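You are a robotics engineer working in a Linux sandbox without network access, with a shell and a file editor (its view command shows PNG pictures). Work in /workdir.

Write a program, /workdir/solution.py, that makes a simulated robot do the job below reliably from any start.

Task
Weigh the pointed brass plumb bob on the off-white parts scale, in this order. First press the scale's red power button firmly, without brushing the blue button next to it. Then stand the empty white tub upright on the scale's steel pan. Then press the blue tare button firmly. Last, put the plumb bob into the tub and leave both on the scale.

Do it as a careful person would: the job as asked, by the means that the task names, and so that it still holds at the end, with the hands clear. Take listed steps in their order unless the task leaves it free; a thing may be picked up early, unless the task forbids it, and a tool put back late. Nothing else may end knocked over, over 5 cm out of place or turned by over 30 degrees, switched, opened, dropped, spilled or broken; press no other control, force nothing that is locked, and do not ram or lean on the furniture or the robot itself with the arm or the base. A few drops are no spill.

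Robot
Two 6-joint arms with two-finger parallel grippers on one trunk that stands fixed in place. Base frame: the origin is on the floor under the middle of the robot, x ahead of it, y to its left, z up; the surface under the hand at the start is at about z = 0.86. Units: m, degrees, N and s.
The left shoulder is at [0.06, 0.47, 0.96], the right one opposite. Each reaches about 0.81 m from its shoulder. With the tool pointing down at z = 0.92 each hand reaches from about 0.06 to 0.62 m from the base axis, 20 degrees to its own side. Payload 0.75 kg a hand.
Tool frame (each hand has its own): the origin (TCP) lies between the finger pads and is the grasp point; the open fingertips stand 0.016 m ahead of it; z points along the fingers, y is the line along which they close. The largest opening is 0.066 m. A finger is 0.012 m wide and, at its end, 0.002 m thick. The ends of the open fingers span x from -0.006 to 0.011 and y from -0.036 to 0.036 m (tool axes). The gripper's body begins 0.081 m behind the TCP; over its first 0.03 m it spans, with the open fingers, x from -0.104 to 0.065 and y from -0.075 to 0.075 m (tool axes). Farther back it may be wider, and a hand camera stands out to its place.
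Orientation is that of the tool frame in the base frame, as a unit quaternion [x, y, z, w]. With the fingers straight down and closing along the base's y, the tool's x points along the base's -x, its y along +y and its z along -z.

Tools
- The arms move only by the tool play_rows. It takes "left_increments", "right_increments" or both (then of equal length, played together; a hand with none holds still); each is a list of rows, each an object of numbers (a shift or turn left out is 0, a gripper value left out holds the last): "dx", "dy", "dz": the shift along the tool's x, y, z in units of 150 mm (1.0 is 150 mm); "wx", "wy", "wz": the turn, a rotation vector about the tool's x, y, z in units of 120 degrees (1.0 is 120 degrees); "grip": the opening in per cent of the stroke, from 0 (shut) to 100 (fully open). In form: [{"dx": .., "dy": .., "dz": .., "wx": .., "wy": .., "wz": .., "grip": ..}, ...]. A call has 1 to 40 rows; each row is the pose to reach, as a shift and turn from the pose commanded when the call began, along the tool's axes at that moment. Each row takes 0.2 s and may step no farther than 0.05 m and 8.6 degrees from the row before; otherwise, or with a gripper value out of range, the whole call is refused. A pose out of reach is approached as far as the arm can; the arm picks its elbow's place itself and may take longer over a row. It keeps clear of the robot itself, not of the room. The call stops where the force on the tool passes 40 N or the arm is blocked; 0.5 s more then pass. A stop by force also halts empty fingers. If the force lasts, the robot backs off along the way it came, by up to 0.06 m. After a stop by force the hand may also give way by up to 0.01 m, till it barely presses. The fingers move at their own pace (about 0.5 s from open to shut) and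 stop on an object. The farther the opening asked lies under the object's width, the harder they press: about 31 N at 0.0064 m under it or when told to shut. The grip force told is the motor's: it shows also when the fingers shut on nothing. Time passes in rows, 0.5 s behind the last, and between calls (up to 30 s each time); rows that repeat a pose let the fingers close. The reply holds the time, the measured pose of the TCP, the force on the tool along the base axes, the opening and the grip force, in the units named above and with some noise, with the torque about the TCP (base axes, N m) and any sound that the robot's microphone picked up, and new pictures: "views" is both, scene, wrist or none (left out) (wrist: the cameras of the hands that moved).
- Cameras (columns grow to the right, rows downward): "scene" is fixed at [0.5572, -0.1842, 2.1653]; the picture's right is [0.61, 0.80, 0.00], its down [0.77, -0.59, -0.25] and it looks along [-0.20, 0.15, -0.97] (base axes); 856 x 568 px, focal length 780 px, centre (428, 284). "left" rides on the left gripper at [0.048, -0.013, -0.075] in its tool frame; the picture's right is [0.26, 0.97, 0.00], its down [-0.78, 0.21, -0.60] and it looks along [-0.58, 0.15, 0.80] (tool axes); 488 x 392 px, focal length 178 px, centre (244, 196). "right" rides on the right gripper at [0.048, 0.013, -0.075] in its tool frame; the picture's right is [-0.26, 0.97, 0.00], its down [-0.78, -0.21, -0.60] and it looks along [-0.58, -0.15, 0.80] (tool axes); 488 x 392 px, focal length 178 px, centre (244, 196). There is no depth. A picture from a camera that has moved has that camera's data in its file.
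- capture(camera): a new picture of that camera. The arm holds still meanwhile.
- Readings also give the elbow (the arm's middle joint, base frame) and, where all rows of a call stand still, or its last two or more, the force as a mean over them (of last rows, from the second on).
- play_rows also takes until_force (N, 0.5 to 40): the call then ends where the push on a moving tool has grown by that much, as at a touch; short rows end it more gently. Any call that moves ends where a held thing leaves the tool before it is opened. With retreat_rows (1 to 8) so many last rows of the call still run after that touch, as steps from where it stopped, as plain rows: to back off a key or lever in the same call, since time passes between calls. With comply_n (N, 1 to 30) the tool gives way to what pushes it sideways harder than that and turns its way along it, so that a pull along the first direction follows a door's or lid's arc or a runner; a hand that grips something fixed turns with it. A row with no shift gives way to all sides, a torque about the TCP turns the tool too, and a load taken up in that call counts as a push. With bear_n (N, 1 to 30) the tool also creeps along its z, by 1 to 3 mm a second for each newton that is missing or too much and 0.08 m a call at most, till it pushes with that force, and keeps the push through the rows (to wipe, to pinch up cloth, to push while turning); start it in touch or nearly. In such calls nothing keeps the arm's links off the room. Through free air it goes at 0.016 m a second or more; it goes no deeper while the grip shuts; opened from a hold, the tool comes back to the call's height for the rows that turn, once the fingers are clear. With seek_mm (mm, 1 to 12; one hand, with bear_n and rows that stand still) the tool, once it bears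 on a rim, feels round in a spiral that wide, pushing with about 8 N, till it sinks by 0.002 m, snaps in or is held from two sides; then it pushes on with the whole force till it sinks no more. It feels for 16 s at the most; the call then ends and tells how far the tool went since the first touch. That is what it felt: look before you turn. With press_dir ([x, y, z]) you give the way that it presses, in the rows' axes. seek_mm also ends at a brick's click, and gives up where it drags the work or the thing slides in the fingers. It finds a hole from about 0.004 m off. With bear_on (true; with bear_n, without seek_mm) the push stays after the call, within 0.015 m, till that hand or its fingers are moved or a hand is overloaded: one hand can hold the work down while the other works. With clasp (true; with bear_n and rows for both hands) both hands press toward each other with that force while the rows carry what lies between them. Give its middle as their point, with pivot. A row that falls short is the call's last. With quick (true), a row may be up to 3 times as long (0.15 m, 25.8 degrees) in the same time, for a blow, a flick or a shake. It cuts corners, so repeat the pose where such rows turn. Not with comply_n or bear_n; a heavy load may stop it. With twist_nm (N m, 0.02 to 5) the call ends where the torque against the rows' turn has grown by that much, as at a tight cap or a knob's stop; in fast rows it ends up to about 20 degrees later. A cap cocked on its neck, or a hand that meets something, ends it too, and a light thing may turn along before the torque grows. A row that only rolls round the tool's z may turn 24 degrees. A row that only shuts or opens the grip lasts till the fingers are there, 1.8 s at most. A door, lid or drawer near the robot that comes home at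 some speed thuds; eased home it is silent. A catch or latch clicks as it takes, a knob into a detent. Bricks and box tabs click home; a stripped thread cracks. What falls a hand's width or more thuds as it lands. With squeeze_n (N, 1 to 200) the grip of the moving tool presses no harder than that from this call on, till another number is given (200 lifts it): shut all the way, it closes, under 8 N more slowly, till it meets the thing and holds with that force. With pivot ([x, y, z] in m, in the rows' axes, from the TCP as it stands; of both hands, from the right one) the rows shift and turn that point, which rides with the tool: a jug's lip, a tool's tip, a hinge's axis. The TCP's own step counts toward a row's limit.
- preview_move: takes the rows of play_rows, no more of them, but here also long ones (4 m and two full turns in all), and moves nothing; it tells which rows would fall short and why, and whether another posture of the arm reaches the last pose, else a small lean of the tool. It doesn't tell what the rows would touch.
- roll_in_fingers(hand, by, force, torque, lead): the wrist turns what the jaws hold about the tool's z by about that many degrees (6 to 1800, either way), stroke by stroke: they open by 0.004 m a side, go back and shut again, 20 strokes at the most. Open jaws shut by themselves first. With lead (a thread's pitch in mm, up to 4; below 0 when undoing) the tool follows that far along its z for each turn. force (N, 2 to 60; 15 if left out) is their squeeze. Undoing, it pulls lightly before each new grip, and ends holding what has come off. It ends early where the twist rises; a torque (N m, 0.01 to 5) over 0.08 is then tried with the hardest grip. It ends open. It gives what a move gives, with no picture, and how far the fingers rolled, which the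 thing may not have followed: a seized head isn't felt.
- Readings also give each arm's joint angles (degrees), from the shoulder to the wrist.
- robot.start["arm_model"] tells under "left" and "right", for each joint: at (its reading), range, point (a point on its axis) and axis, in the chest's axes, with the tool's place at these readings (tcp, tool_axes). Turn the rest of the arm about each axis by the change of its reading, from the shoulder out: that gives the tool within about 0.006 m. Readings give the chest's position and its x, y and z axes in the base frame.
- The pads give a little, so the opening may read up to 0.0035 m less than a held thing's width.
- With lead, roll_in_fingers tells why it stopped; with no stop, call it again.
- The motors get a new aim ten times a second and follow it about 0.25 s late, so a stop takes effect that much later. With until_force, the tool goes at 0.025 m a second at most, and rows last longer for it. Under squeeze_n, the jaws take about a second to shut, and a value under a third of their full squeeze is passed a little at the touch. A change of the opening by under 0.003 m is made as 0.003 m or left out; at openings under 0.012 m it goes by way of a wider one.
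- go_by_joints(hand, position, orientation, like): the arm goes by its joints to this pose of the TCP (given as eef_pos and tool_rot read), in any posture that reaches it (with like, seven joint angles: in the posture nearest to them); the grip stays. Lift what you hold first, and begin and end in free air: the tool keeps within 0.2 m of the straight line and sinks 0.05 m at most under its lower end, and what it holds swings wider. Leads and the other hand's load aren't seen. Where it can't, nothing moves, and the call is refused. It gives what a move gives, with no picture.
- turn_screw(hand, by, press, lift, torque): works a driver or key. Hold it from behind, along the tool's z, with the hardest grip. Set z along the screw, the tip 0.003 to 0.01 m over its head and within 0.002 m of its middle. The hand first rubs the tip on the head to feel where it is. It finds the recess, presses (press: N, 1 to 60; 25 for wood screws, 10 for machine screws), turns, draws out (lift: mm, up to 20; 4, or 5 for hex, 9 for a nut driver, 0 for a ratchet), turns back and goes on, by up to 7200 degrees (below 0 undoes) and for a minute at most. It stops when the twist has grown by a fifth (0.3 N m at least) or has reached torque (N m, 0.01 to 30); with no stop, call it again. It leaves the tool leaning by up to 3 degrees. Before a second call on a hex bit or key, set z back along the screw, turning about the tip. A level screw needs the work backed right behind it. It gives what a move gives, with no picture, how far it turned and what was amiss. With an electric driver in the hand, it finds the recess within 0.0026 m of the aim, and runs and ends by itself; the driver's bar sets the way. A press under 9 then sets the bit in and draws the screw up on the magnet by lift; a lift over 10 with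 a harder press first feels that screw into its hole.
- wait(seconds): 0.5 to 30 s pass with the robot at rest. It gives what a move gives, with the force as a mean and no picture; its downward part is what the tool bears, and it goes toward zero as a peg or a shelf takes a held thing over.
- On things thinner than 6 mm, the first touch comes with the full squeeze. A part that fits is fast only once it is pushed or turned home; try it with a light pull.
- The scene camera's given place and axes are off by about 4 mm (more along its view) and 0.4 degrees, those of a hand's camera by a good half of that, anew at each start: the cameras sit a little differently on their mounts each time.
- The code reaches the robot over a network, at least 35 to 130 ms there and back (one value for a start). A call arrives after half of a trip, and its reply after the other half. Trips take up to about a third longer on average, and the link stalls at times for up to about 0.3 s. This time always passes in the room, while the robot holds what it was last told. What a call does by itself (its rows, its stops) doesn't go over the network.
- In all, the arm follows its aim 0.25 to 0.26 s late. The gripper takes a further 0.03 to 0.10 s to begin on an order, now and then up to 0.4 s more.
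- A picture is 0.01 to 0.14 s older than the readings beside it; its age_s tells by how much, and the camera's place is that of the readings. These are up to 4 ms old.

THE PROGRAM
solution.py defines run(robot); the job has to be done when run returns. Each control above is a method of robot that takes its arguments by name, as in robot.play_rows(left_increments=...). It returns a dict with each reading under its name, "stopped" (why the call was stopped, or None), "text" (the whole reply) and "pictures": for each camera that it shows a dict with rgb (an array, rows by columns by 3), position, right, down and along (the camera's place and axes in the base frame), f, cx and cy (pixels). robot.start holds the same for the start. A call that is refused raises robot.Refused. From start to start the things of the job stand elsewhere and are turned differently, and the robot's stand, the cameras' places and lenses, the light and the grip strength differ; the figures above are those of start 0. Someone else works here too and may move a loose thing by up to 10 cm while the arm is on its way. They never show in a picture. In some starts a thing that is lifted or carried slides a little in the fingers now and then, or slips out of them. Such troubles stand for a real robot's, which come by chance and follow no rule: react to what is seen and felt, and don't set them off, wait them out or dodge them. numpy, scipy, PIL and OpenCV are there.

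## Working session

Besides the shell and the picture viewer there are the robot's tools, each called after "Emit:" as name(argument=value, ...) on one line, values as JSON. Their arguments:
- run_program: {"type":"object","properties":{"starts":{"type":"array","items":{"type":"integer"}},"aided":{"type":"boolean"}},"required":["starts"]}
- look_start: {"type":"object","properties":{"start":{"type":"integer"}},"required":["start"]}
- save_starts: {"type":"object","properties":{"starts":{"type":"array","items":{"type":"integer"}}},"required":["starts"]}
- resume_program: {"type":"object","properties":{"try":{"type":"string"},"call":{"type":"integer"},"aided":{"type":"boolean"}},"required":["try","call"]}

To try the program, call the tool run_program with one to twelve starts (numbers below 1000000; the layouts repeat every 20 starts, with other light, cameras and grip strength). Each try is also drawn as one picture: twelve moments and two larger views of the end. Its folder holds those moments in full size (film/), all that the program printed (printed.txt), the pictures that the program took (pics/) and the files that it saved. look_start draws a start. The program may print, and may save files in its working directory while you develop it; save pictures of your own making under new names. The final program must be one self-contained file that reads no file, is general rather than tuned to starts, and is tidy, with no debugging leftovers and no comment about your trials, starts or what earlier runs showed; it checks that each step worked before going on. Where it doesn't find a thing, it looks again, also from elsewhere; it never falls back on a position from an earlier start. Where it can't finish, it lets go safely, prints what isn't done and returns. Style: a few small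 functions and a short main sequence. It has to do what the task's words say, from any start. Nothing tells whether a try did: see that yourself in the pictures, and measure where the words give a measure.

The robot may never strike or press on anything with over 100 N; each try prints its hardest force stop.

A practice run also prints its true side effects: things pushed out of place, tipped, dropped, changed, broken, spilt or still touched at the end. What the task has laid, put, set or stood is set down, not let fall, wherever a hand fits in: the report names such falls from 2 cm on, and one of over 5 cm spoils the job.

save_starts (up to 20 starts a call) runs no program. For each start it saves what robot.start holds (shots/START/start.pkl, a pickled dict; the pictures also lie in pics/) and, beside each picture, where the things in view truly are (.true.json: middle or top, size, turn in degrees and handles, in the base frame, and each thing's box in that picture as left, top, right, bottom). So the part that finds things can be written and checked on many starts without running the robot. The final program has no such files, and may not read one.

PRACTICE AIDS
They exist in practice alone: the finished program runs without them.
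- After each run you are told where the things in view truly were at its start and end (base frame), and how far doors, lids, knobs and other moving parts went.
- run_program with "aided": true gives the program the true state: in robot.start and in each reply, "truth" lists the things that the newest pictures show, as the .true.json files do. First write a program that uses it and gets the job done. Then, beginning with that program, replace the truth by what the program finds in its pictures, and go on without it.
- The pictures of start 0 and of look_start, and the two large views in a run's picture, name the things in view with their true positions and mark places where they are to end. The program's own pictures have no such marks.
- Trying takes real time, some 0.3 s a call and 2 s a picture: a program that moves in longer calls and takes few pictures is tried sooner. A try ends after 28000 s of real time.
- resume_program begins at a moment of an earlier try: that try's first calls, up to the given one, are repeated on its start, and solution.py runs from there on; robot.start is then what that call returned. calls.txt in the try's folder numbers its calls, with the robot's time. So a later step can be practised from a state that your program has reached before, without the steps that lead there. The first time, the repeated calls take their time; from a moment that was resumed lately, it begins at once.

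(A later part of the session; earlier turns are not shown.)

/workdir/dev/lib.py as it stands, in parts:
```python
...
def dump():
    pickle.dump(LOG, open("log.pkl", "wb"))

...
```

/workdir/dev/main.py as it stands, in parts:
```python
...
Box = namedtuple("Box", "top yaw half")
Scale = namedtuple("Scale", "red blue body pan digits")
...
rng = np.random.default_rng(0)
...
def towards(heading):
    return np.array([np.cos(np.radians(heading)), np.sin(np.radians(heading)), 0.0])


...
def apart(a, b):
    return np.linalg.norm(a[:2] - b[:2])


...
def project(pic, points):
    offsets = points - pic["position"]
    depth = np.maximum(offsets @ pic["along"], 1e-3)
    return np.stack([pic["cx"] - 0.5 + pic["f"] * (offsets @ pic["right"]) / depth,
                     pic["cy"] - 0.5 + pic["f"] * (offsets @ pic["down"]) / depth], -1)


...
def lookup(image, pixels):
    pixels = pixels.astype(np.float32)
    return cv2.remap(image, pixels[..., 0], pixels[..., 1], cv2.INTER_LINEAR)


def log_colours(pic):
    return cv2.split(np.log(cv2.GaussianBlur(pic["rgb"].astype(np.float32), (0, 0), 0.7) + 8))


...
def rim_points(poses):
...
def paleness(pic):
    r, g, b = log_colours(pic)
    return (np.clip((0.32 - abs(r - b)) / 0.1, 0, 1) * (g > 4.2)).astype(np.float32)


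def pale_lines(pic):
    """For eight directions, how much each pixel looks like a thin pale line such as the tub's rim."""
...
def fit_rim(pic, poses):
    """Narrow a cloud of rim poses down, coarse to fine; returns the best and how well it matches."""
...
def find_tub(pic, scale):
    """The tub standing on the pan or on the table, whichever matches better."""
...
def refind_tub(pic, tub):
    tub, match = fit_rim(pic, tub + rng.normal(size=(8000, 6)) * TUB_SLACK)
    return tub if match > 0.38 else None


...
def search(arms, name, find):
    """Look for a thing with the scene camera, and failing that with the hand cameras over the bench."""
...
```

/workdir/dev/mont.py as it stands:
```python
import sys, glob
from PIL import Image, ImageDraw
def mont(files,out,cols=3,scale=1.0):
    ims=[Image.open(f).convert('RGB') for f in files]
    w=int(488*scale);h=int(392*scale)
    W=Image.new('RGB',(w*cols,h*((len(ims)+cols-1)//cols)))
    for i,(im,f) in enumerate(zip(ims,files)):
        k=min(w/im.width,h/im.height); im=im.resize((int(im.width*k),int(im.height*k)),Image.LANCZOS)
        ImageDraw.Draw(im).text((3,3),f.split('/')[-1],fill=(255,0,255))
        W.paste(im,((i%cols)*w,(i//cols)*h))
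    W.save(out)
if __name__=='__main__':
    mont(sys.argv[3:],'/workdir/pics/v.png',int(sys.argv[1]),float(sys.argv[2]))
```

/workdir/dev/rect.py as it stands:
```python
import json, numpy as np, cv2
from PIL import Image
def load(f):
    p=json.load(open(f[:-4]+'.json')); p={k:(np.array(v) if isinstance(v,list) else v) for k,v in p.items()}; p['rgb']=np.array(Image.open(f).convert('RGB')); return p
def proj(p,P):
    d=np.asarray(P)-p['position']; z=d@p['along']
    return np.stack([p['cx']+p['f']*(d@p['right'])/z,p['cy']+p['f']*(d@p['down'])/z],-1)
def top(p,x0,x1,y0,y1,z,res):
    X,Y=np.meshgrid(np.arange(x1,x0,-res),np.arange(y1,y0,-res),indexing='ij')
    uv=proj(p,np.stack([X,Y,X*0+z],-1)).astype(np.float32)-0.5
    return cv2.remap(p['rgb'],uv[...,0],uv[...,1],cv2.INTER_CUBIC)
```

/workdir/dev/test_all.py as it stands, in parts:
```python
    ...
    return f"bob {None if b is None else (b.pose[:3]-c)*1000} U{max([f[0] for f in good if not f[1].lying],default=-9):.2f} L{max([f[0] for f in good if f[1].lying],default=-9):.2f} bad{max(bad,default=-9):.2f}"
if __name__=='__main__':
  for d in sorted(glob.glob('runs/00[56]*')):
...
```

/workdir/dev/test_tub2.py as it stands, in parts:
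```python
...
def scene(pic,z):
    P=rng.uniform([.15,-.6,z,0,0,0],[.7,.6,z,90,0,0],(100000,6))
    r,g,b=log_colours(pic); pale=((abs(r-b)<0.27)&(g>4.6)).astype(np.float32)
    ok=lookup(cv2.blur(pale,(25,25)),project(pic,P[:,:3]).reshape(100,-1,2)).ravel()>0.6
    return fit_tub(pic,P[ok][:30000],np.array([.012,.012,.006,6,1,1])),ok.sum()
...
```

View /workdir/pics/v.png

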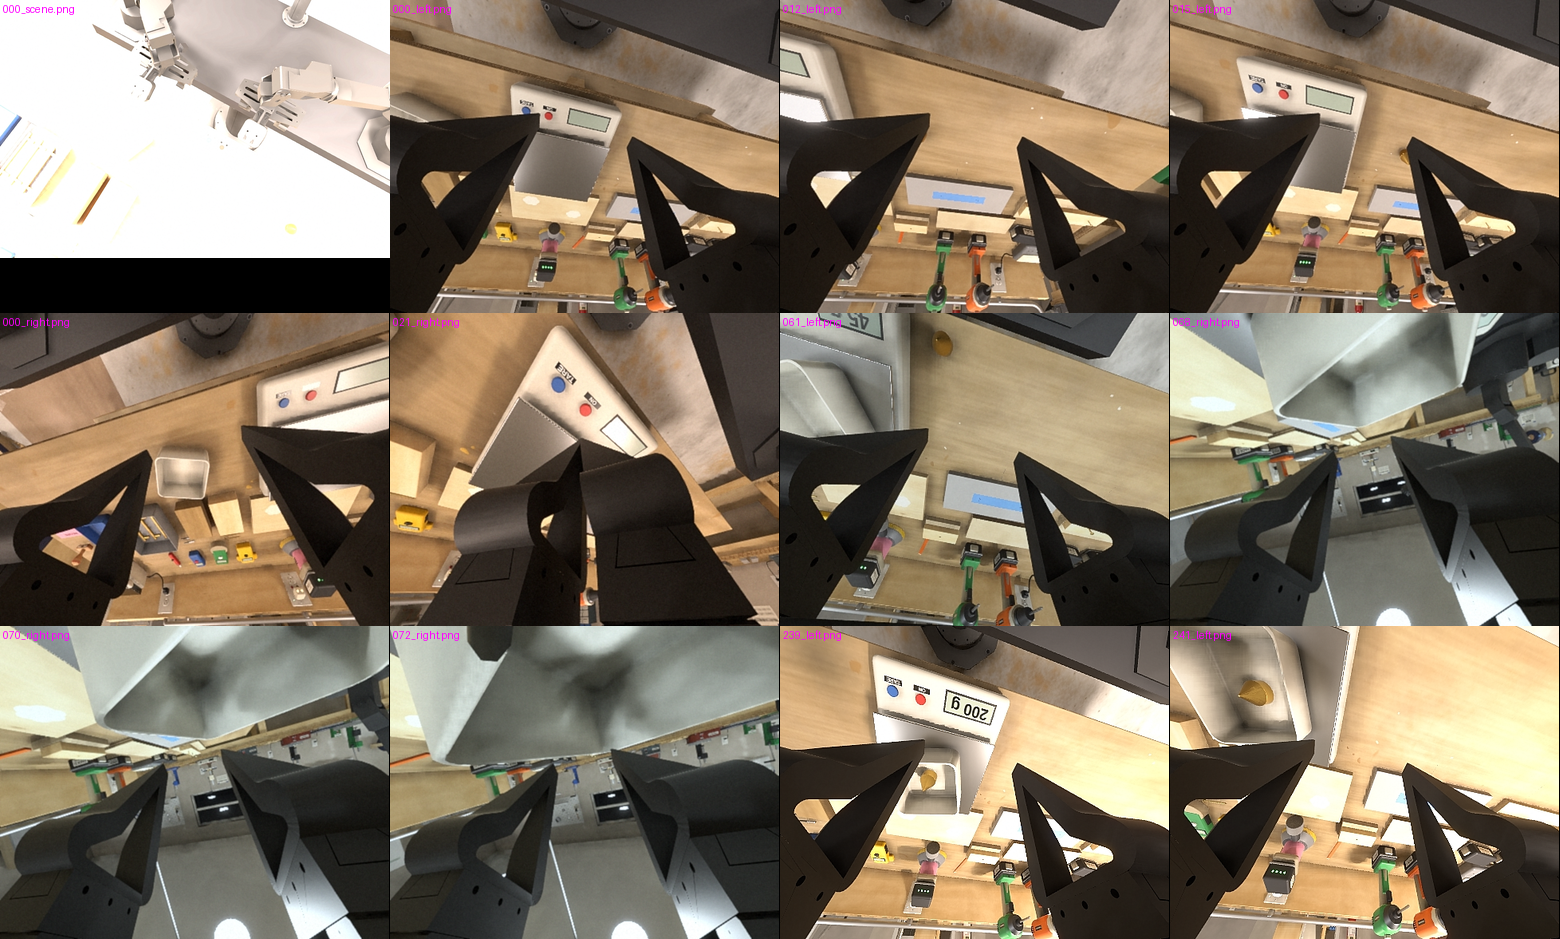

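```bash
cd /workdir; python3 - <<'E'
import glob,numpy as np,re
from PIL import Image
o=[]
for f in glob.glob('shots/*/pics/000_scene.png')+glob.glob('runs/010*/pics/000_scene.png'):
    s=int(re.search(r'(\d+)/pics',f).group(1))
    sat=lambda f:(np.array(Image.open(f).convert('RGB')).min(2)>250).mean()
    o.append((round(sat(f),2),s,round(sat(f.replace('scene','left')),2),round(sat(f.replace('scene','right')),2)))
o.sort(reverse=True); print(len(o),[(float(a),b) for a,b,_,_ in o[:14]]); print('hand',sorted([(float(max(c,d)),b) for _,b,c,d in o],reverse=True)[:6])
open('/tmp/worst','w').write(' '.join(f'shots/{b}/pics/000_scene.png' for _,b,_,_ in o[:8] if glob.glob(f'shots/{b}')))
E
python3 dev/mont.py 3 0.9 $(cut -d' ' -f1-6 /tmp/worst)
```

```text
92 [(0.67, 48), (0.1, 16), (0.09, 35), (0.08, 8), (0.05, 23), (0.05, 18), (0.05, 13), (0.05, 0), (0.04, 169), (0.04, 108), (0.04, 100), (0.03, 136), (0.03, 132), (0.03, 125)]
hand [(0.09, 3), (0.08, 104), (0.08, 23), (0.08, 13), (0.07, 117), (0.07, 100)]
```

View /workdir/pics/v.png

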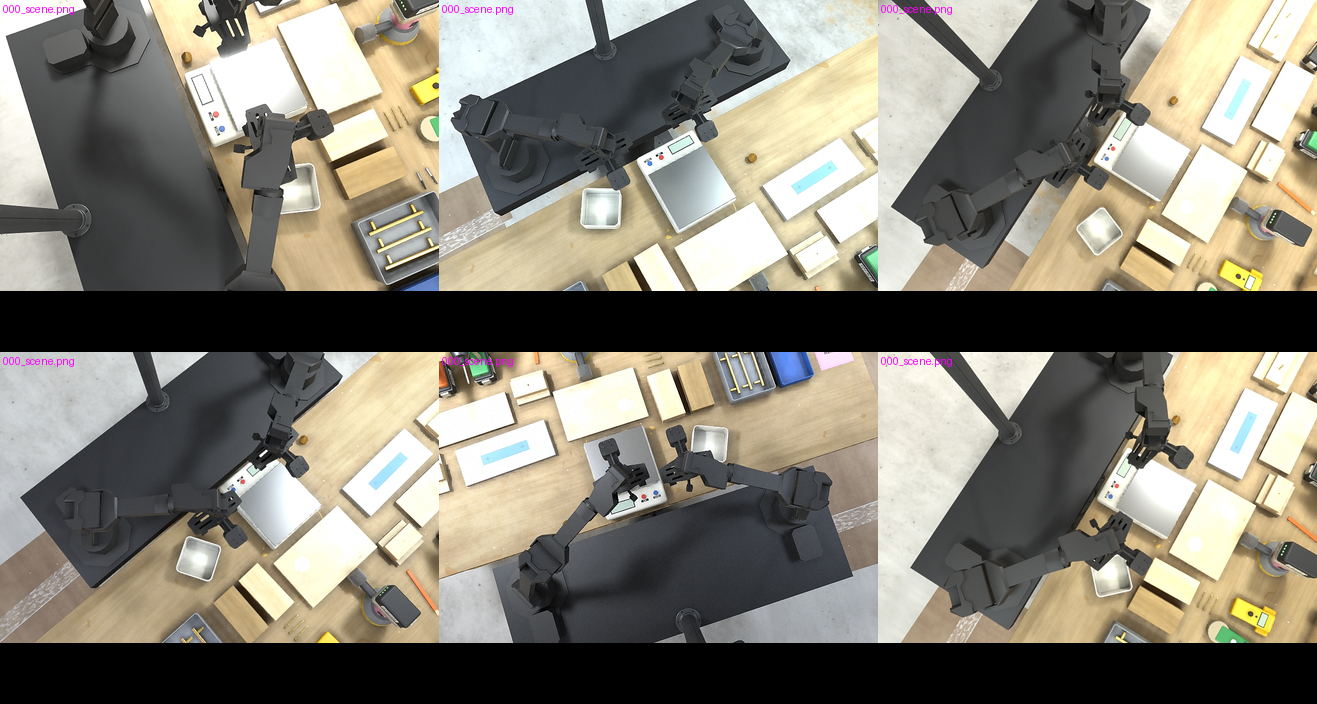

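```bash
cd /workdir; ls runs/010_start41/pics | head -5; cat > dev/t.py <<'E'
import sys,pickle,glob; sys.path.insert(0,'dev')
import main as M, numpy as np, cv2
from rect import load
tiles=[]
for f,xy in [('runs/010_start41/pics/245_scene.png',(.429,.099)),('runs/010_start56/pics/056_scene.png',(.387,.158)),(sorted(glob.glob('runs/010_start43/pics/*scene.png'))[-1],(.388,.056)),('runs/010_start41/pics/239_left.png',(.429,.099))]:
    pic=load(f); c=M.project(pic,np.r_[xy,.984]).astype(int); sl=np.s_[c[1]-75:c[1]+75,c[0]-75:c[0]+75]
    L=np.max(M.pale_lines(pic),0); up=lambda a:cv2.resize(a,None,fx=2.6,fy=2.6,interpolation=cv2.INTER_CUBIC); gr=lambda a:np.repeat((a[sl]*255).astype(np.uint8)[...,None],3,2)
    tiles.append(np.vstack([up(pic['rgb'][sl]),up(gr(L)),up(gr(M.paleness(pic)))]))
cv2.imwrite('pics/v.png',np.hstack(tiles)[...,::-1])
E
python3 dev/t.py
```

```text
000_left.json
000_left.png
000_right.json
000_right.png
000_scene.json
```

View /workdir/pics/v.png

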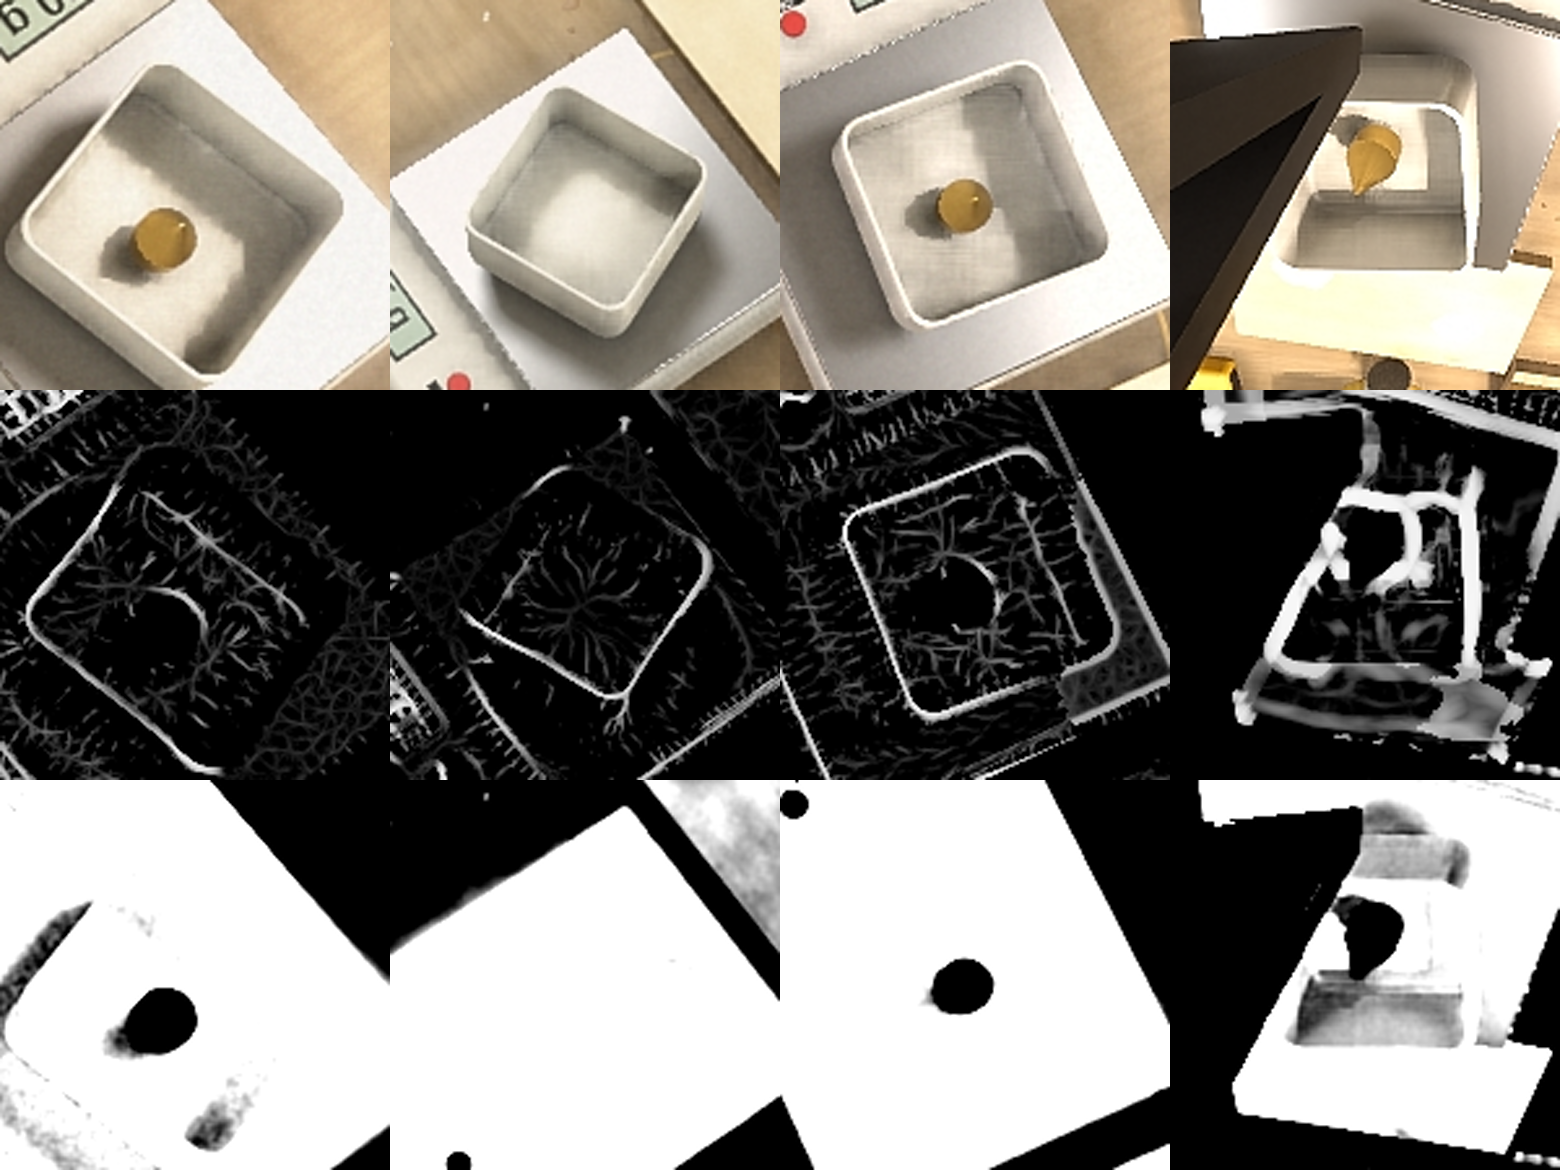

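```bash
cd /workdir; cat > dev/tubset.py <<'E'
"""Collects labelled tub pictures: (group, name, pic, scale, true rim pose or None, level searched)."""
import sys,pickle,glob,json,re; sys.path.insert(0,'dev')
import main as M, numpy as np
from rect import load
def true_scale(T,shift=0):
    pan=np.array(T['scale']['top'])+shift
    return M.Scale(None,None,M.Box(pan+[-.035,0,-.019],0,(.14,.11)),M.Box(pan,0,(.095,.1)),0)
def pose(t): return np.r_[np.array(t['centre'])+[0,0,.03],t['yaw'],0,0]
S=[]
for d in sorted(glob.glob('runs/00[56]*')):
    for r in pickle.load(open(d+'/log.pkl','rb')):
        T=r['truth']; g={'scene_start':'scene_table','scene_end':'scene_pan','tub140':'near140','tub70':'near70','overtub':'over'}.get(r['tag'])
        if g: S.append((g,d[9:],r['pic'],true_scale(T),pose(T['weighing tub'])))
END={41:(.429,.099,-166),43:(.388,.056,-3),44:(.391,0,175),45:(.434,.053,-94),46:(.432,-.003,-167),47:(.384,.049,5),49:(.528,-.004,28),50:(.427,.049,-175),53:(.389,.048,85),56:(.377,.151,-67),40:(.439,.049,-91)}
def layout(s):
    T={}
    for f in glob.glob(f'shots/{s%20}/pics/*.true.json')+glob.glob(f'shots/{s%20+20}/pics/*.true.json'):
        for t in json.load(open(f))['things']: T[t['name']]=t
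    return T
for s,(x,y,a) in END.items():
    T=layout(s); d=f'runs/010_start{s}/pics/'; p=np.array([x,y,.984,a,0,0]); sc=sorted(glob.glob(d+'*scene.png'))
    S.append(('scene_table',f'start{s}',load(sc[1]),true_scale(T),pose(T['weighing tub'])))
    S.append(('scene_pan',f'start{s}',load(sc[-1] if s!=56 else sc[6]),true_scale(T),p))
    for f in sorted(glob.glob(d+'*left.png'))[1:]:
        pic=load(f); h=pic['position']
        if s!=56 and 1.08<h[2]<1.15 and M.apart(h,p)<.13: S.append(('over',f'start{s}/'+f[-12:-9],pic,true_scale(T),p))
        elif h[2]>1.15 and s in (41,56) and sum(x[0]=='survey_pan' and x[1].startswith(f'start{s}') for x in S)<3: S.append(('survey_pan',f'start{s}/'+f[-12:-9],pic,true_scale(T),p))
for s in list(range(100,120)):
    T=layout(s)
    for side in ('right','left'): S.append(('survey_'+side,f'shot{s}',load(f'shots/{s}/pics/000_{side}.png'),true_scale(T),pose(T['weighing tub'])))
pickle.dump(S,open('dev/tubset.pkl','wb'))
import collections; print(collections.Counter(x[0] for x in S))
E
python3 dev/tubset.py
cat > dev/tubeval.py <<'E'
import sys,pickle,collections; sys.path.insert(0,'dev')
import main as M, numpy as np, cv2
from multiprocessing import Pool
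cv2.setNumThreads(1)
S=pickle.load(open('dev/tubset.pkl','rb'))
def variant(mix,soft,w):
    def pale_lines(pic):
        _,g,b=M.log_colours(pic); grey,pale=(g+b)/2,M.paleness(pic)
        grid=np.dstack(np.meshgrid(np.arange(grey.shape[1]),np.arange(grey.shape[0]))).astype(np.float32)
        sink=(grid-[pic['cx'],pic['cy']])/pic['f']*pic['along'][2]-[pic['right'][2],pic['down'][2]]
        maps=[]
        for angle in np.arange(8)*22.5:
            along,across=M.towards(angle)[:2],M.towards(angle+90)[:2]
            line=sum(M.lookup(grey,grid+k*along) for k in (-3,-1.5,0,1.5,3))/5
            wall=np.sign(sink@across)[...,None]*across
            ridge=0
            for width in w if pic['position'][2]<1.46 else (2,):
                ridge=np.maximum(ridge,np.minimum(*[line-M.lookup(line,grid+k*across) for k in (width,-width)]))
            step=np.maximum(line-M.lookup(line,grid+2*wall),0)
            step=step/(step+soft)*M.lookup(pale,grid+3*wall); ridge=ridge/(ridge+.025)
            maps.append((pale*(mix*step+(1-mix)*ridge if mix<=1 else np.maximum(ridge,step*(mix-1)))).astype(np.float32))
        return maps
    return pale_lines
def one(i):
    g,name,pic,sc,p=S[i]; out=[]; f0=M.fit_rim; pl=M.pale_lines; L=pl(pic); M.pale_lines=lambda _:L
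    def fr(a,b): r=f0(a,b); out.append(r); return r
    M.fit_rim=fr
    if g.startswith(('scene','survey')): M.find_tub(pic,sc)
    else:
        for k in (0.015,0.06,0.09):
            a=M.rng.uniform(0,7); M.refind_tub(pic,p+np.r_[np.cos(a)*k,np.sin(a)*k,0,0,0,0])
    M.fit_rim=f0; M.pale_lines=pl
    ok=lambda q:M.apart(q,p)<(.035 if g.startswith('survey') else .02) and abs((q[3]-p[3]+45)%90-45)<9 and abs(q[2]-p[2])<.025
    return g,name,max([m for q,m in out if ok(q)],default=0),max([m for q,m in out if not ok(q)],default=0)
def report(groups=None):
    with Pool(2) as P: R=P.map(one,[i for i,x in enumerate(S) if not groups or x[0] in groups])
    for g in sorted({r[0] for r in R}):
        t=sorted(r[2] for r in R if r[0]==g); f=sorted(((r[3],r[1]) for r in R if r[0]==g),reverse=True)
        z=sum(x==0 for x in t); t=t[z:]
        print(f'  {g:13s} missed {z}/{len(t)+z} true',*['%.2f'%x for x in t[:4]],'med %.2f'%np.median(t or [0]),'false',*['%.2f'%x[0] for x in f[:4]],f[0][1],flush=True)
if __name__=='__main__':
    for a in sys.argv[1:]:
        print(a)
        if a!='main': M.pale_lines=variant(*eval(a))
        report()
E
time python3 dev/tubeval.py main "0.5,0.04,(2,4)" "1.8,0.04,(2,4)"
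```

```text
Counter({'over': 30, 'scene_table': 24, 'scene_pan': 21, 'survey_right': 20, 'survey_left': 20, 'near140': 13, 'near70': 13, 'survey_pan': 6})
main
  near140       missed 0/13 true 0.71 0.78 0.79 0.80 med 0.83 false 0.53 0.53 0.52 0.46 start8
  near70        missed 0/13 true 0.58 0.65 0.66 0.67 med 0.68 false 0.46 0.44 0.39 0.38 start16
  over          missed 1/30 true 0.39 0.41 0.44 0.45 med 0.49 false 0.46 0.45 0.45 0.44 start47/090
  scene_pan     missed 0/21 true 0.29 0.38 0.53 0.64 med 0.80 false 0.45 0.43 0.42 0.42 start8
  scene_table   missed 0/24 true 0.67 0.75 0.76 0.76 med 0.82 false 0.40 0.40 0.40 0.39 start13
  survey_left   missed 19/20 true 0.54 med 0.54 false 0.65 0.54 0.51 0.47 shot114
  survey_pan    missed 5/6 true 0.49 med 0.49 false 0.46 0.44 0.39 0.37 start56/120
  survey_right  missed 0/20 true 0.63 0.66 0.68 0.68 med 0.80 false 0.48 0.45 0.44 0.42 shot103
0.5,0.04,(2,4)
  near140       missed 0/13 true 0.55 0.64 0.67 0.70 med 0.74 false 0.37 0.36 0.36 0.36 start16
  near70        missed 0/13 true 0.49 0.51 0.55 0.55 med 0.62 false 0.43 0.38 0.36 0.35 start16
  over          missed 3/30 true 0.21 0.28 0.30 0.34 med 0.42 false 0.42 0.42 0.40 0.40 start53/105
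  scene_pan     missed 0/21 true 0.41 0.53 0.56 0.58 med 0.78 false 0.47 0.43 0.43 0.43 start6
  scene_table   missed 0/24 true 0.52 0.67 0.69 0.70 med 0.73 false 0.41 0.41 0.40 0.38 start40
  survey_left   missed 15/20 true 0.36 0.39 0.42 0.44 med 0.42 false 0.42 0.38 0.38 0.38 shot114
  survey_pan    missed 5/6 true 0.32 med 0.32 false 0.42 0.42 0.41 0.31 start56/120
  survey_right  missed 1/20 true 0.53 0.57 0.62 0.63 med 0.73 false 0.47 0.39 0.36 0.36 shot110
1.8,0.04,(2,4)
  near140       missed 0/13 true 0.71 0.71 0.76 0.78 med 0.81 false 0.47 0.46 0.44 0.43 start16
  near70        missed 0/13 true 0.57 0.59 0.64 0.65 med 0.67 false 0.50 0.49 0.42 0.39 start10
  over          missed 0/30 true 0.30 0.32 0.34 0.41 med 0.47 false 0.45 0.43 0.42 0.41 start43/104
  scene_pan     missed 0/21 true 0.61 0.68 0.69 0.69 med 0.81 false 0.53 0.52 0.49 0.48 start9
  scene_table   missed 0/24 true 0.57 0.76 0.77 0.77 med 0.83 false 0.45 0.45 0.43 0.43 start49
  survey_left   missed 19/20 true 0.52 med 0.52 false 0.52 0.47 0.44 0.43 shot114
  survey_pan    missed 5/6 true 0.42 med 0.42 false 0.47 0.46 0.45 0.36 start56/120
  survey_right  missed 0/20 true 0.63 0.65 0.68 0.70 med 0.76 false 0.47 0.46 0.46 0.44 shot108
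real	4m13.546s
user	8m6.774s
sys	0m8.228s
```

```bash
cd /workdir; cat > dev/t.py <<'E'
import sys; sys.path.insert(0,'dev')
from tubeval import *
M.pale_lines=variant(1.8,0.04,(2,4,7))
tiles=[]
for g,name,pic,sc,p in [x for x in S if x[0]=='over' and '/' in x[1]][::2][:9]:
    q,m=M.fit_rim(pic,p+M.rng.normal(size=(8000,6))*M.TUB_SLACK); im=pic['rgb'].copy()
    for u in M.project(pic,M.rim_points(q[None]))[0]: cv2.circle(im,tuple(int(x) for x in u),1,(255,0,0),-1)
    cv2.putText(im,f'{name} {m:.2f}',(5,290),0,.6,(0,255,0)); tiles.append(im[:300])
while len(tiles)%3: tiles.append(tiles[0]*0)
cv2.imwrite('pics/v.png',np.vstack([np.hstack(tiles[i:i+3]) for i in range(0,len(tiles),3)])[...,::-1])
E
python3 dev/t.py
```

```text
(no output)
```

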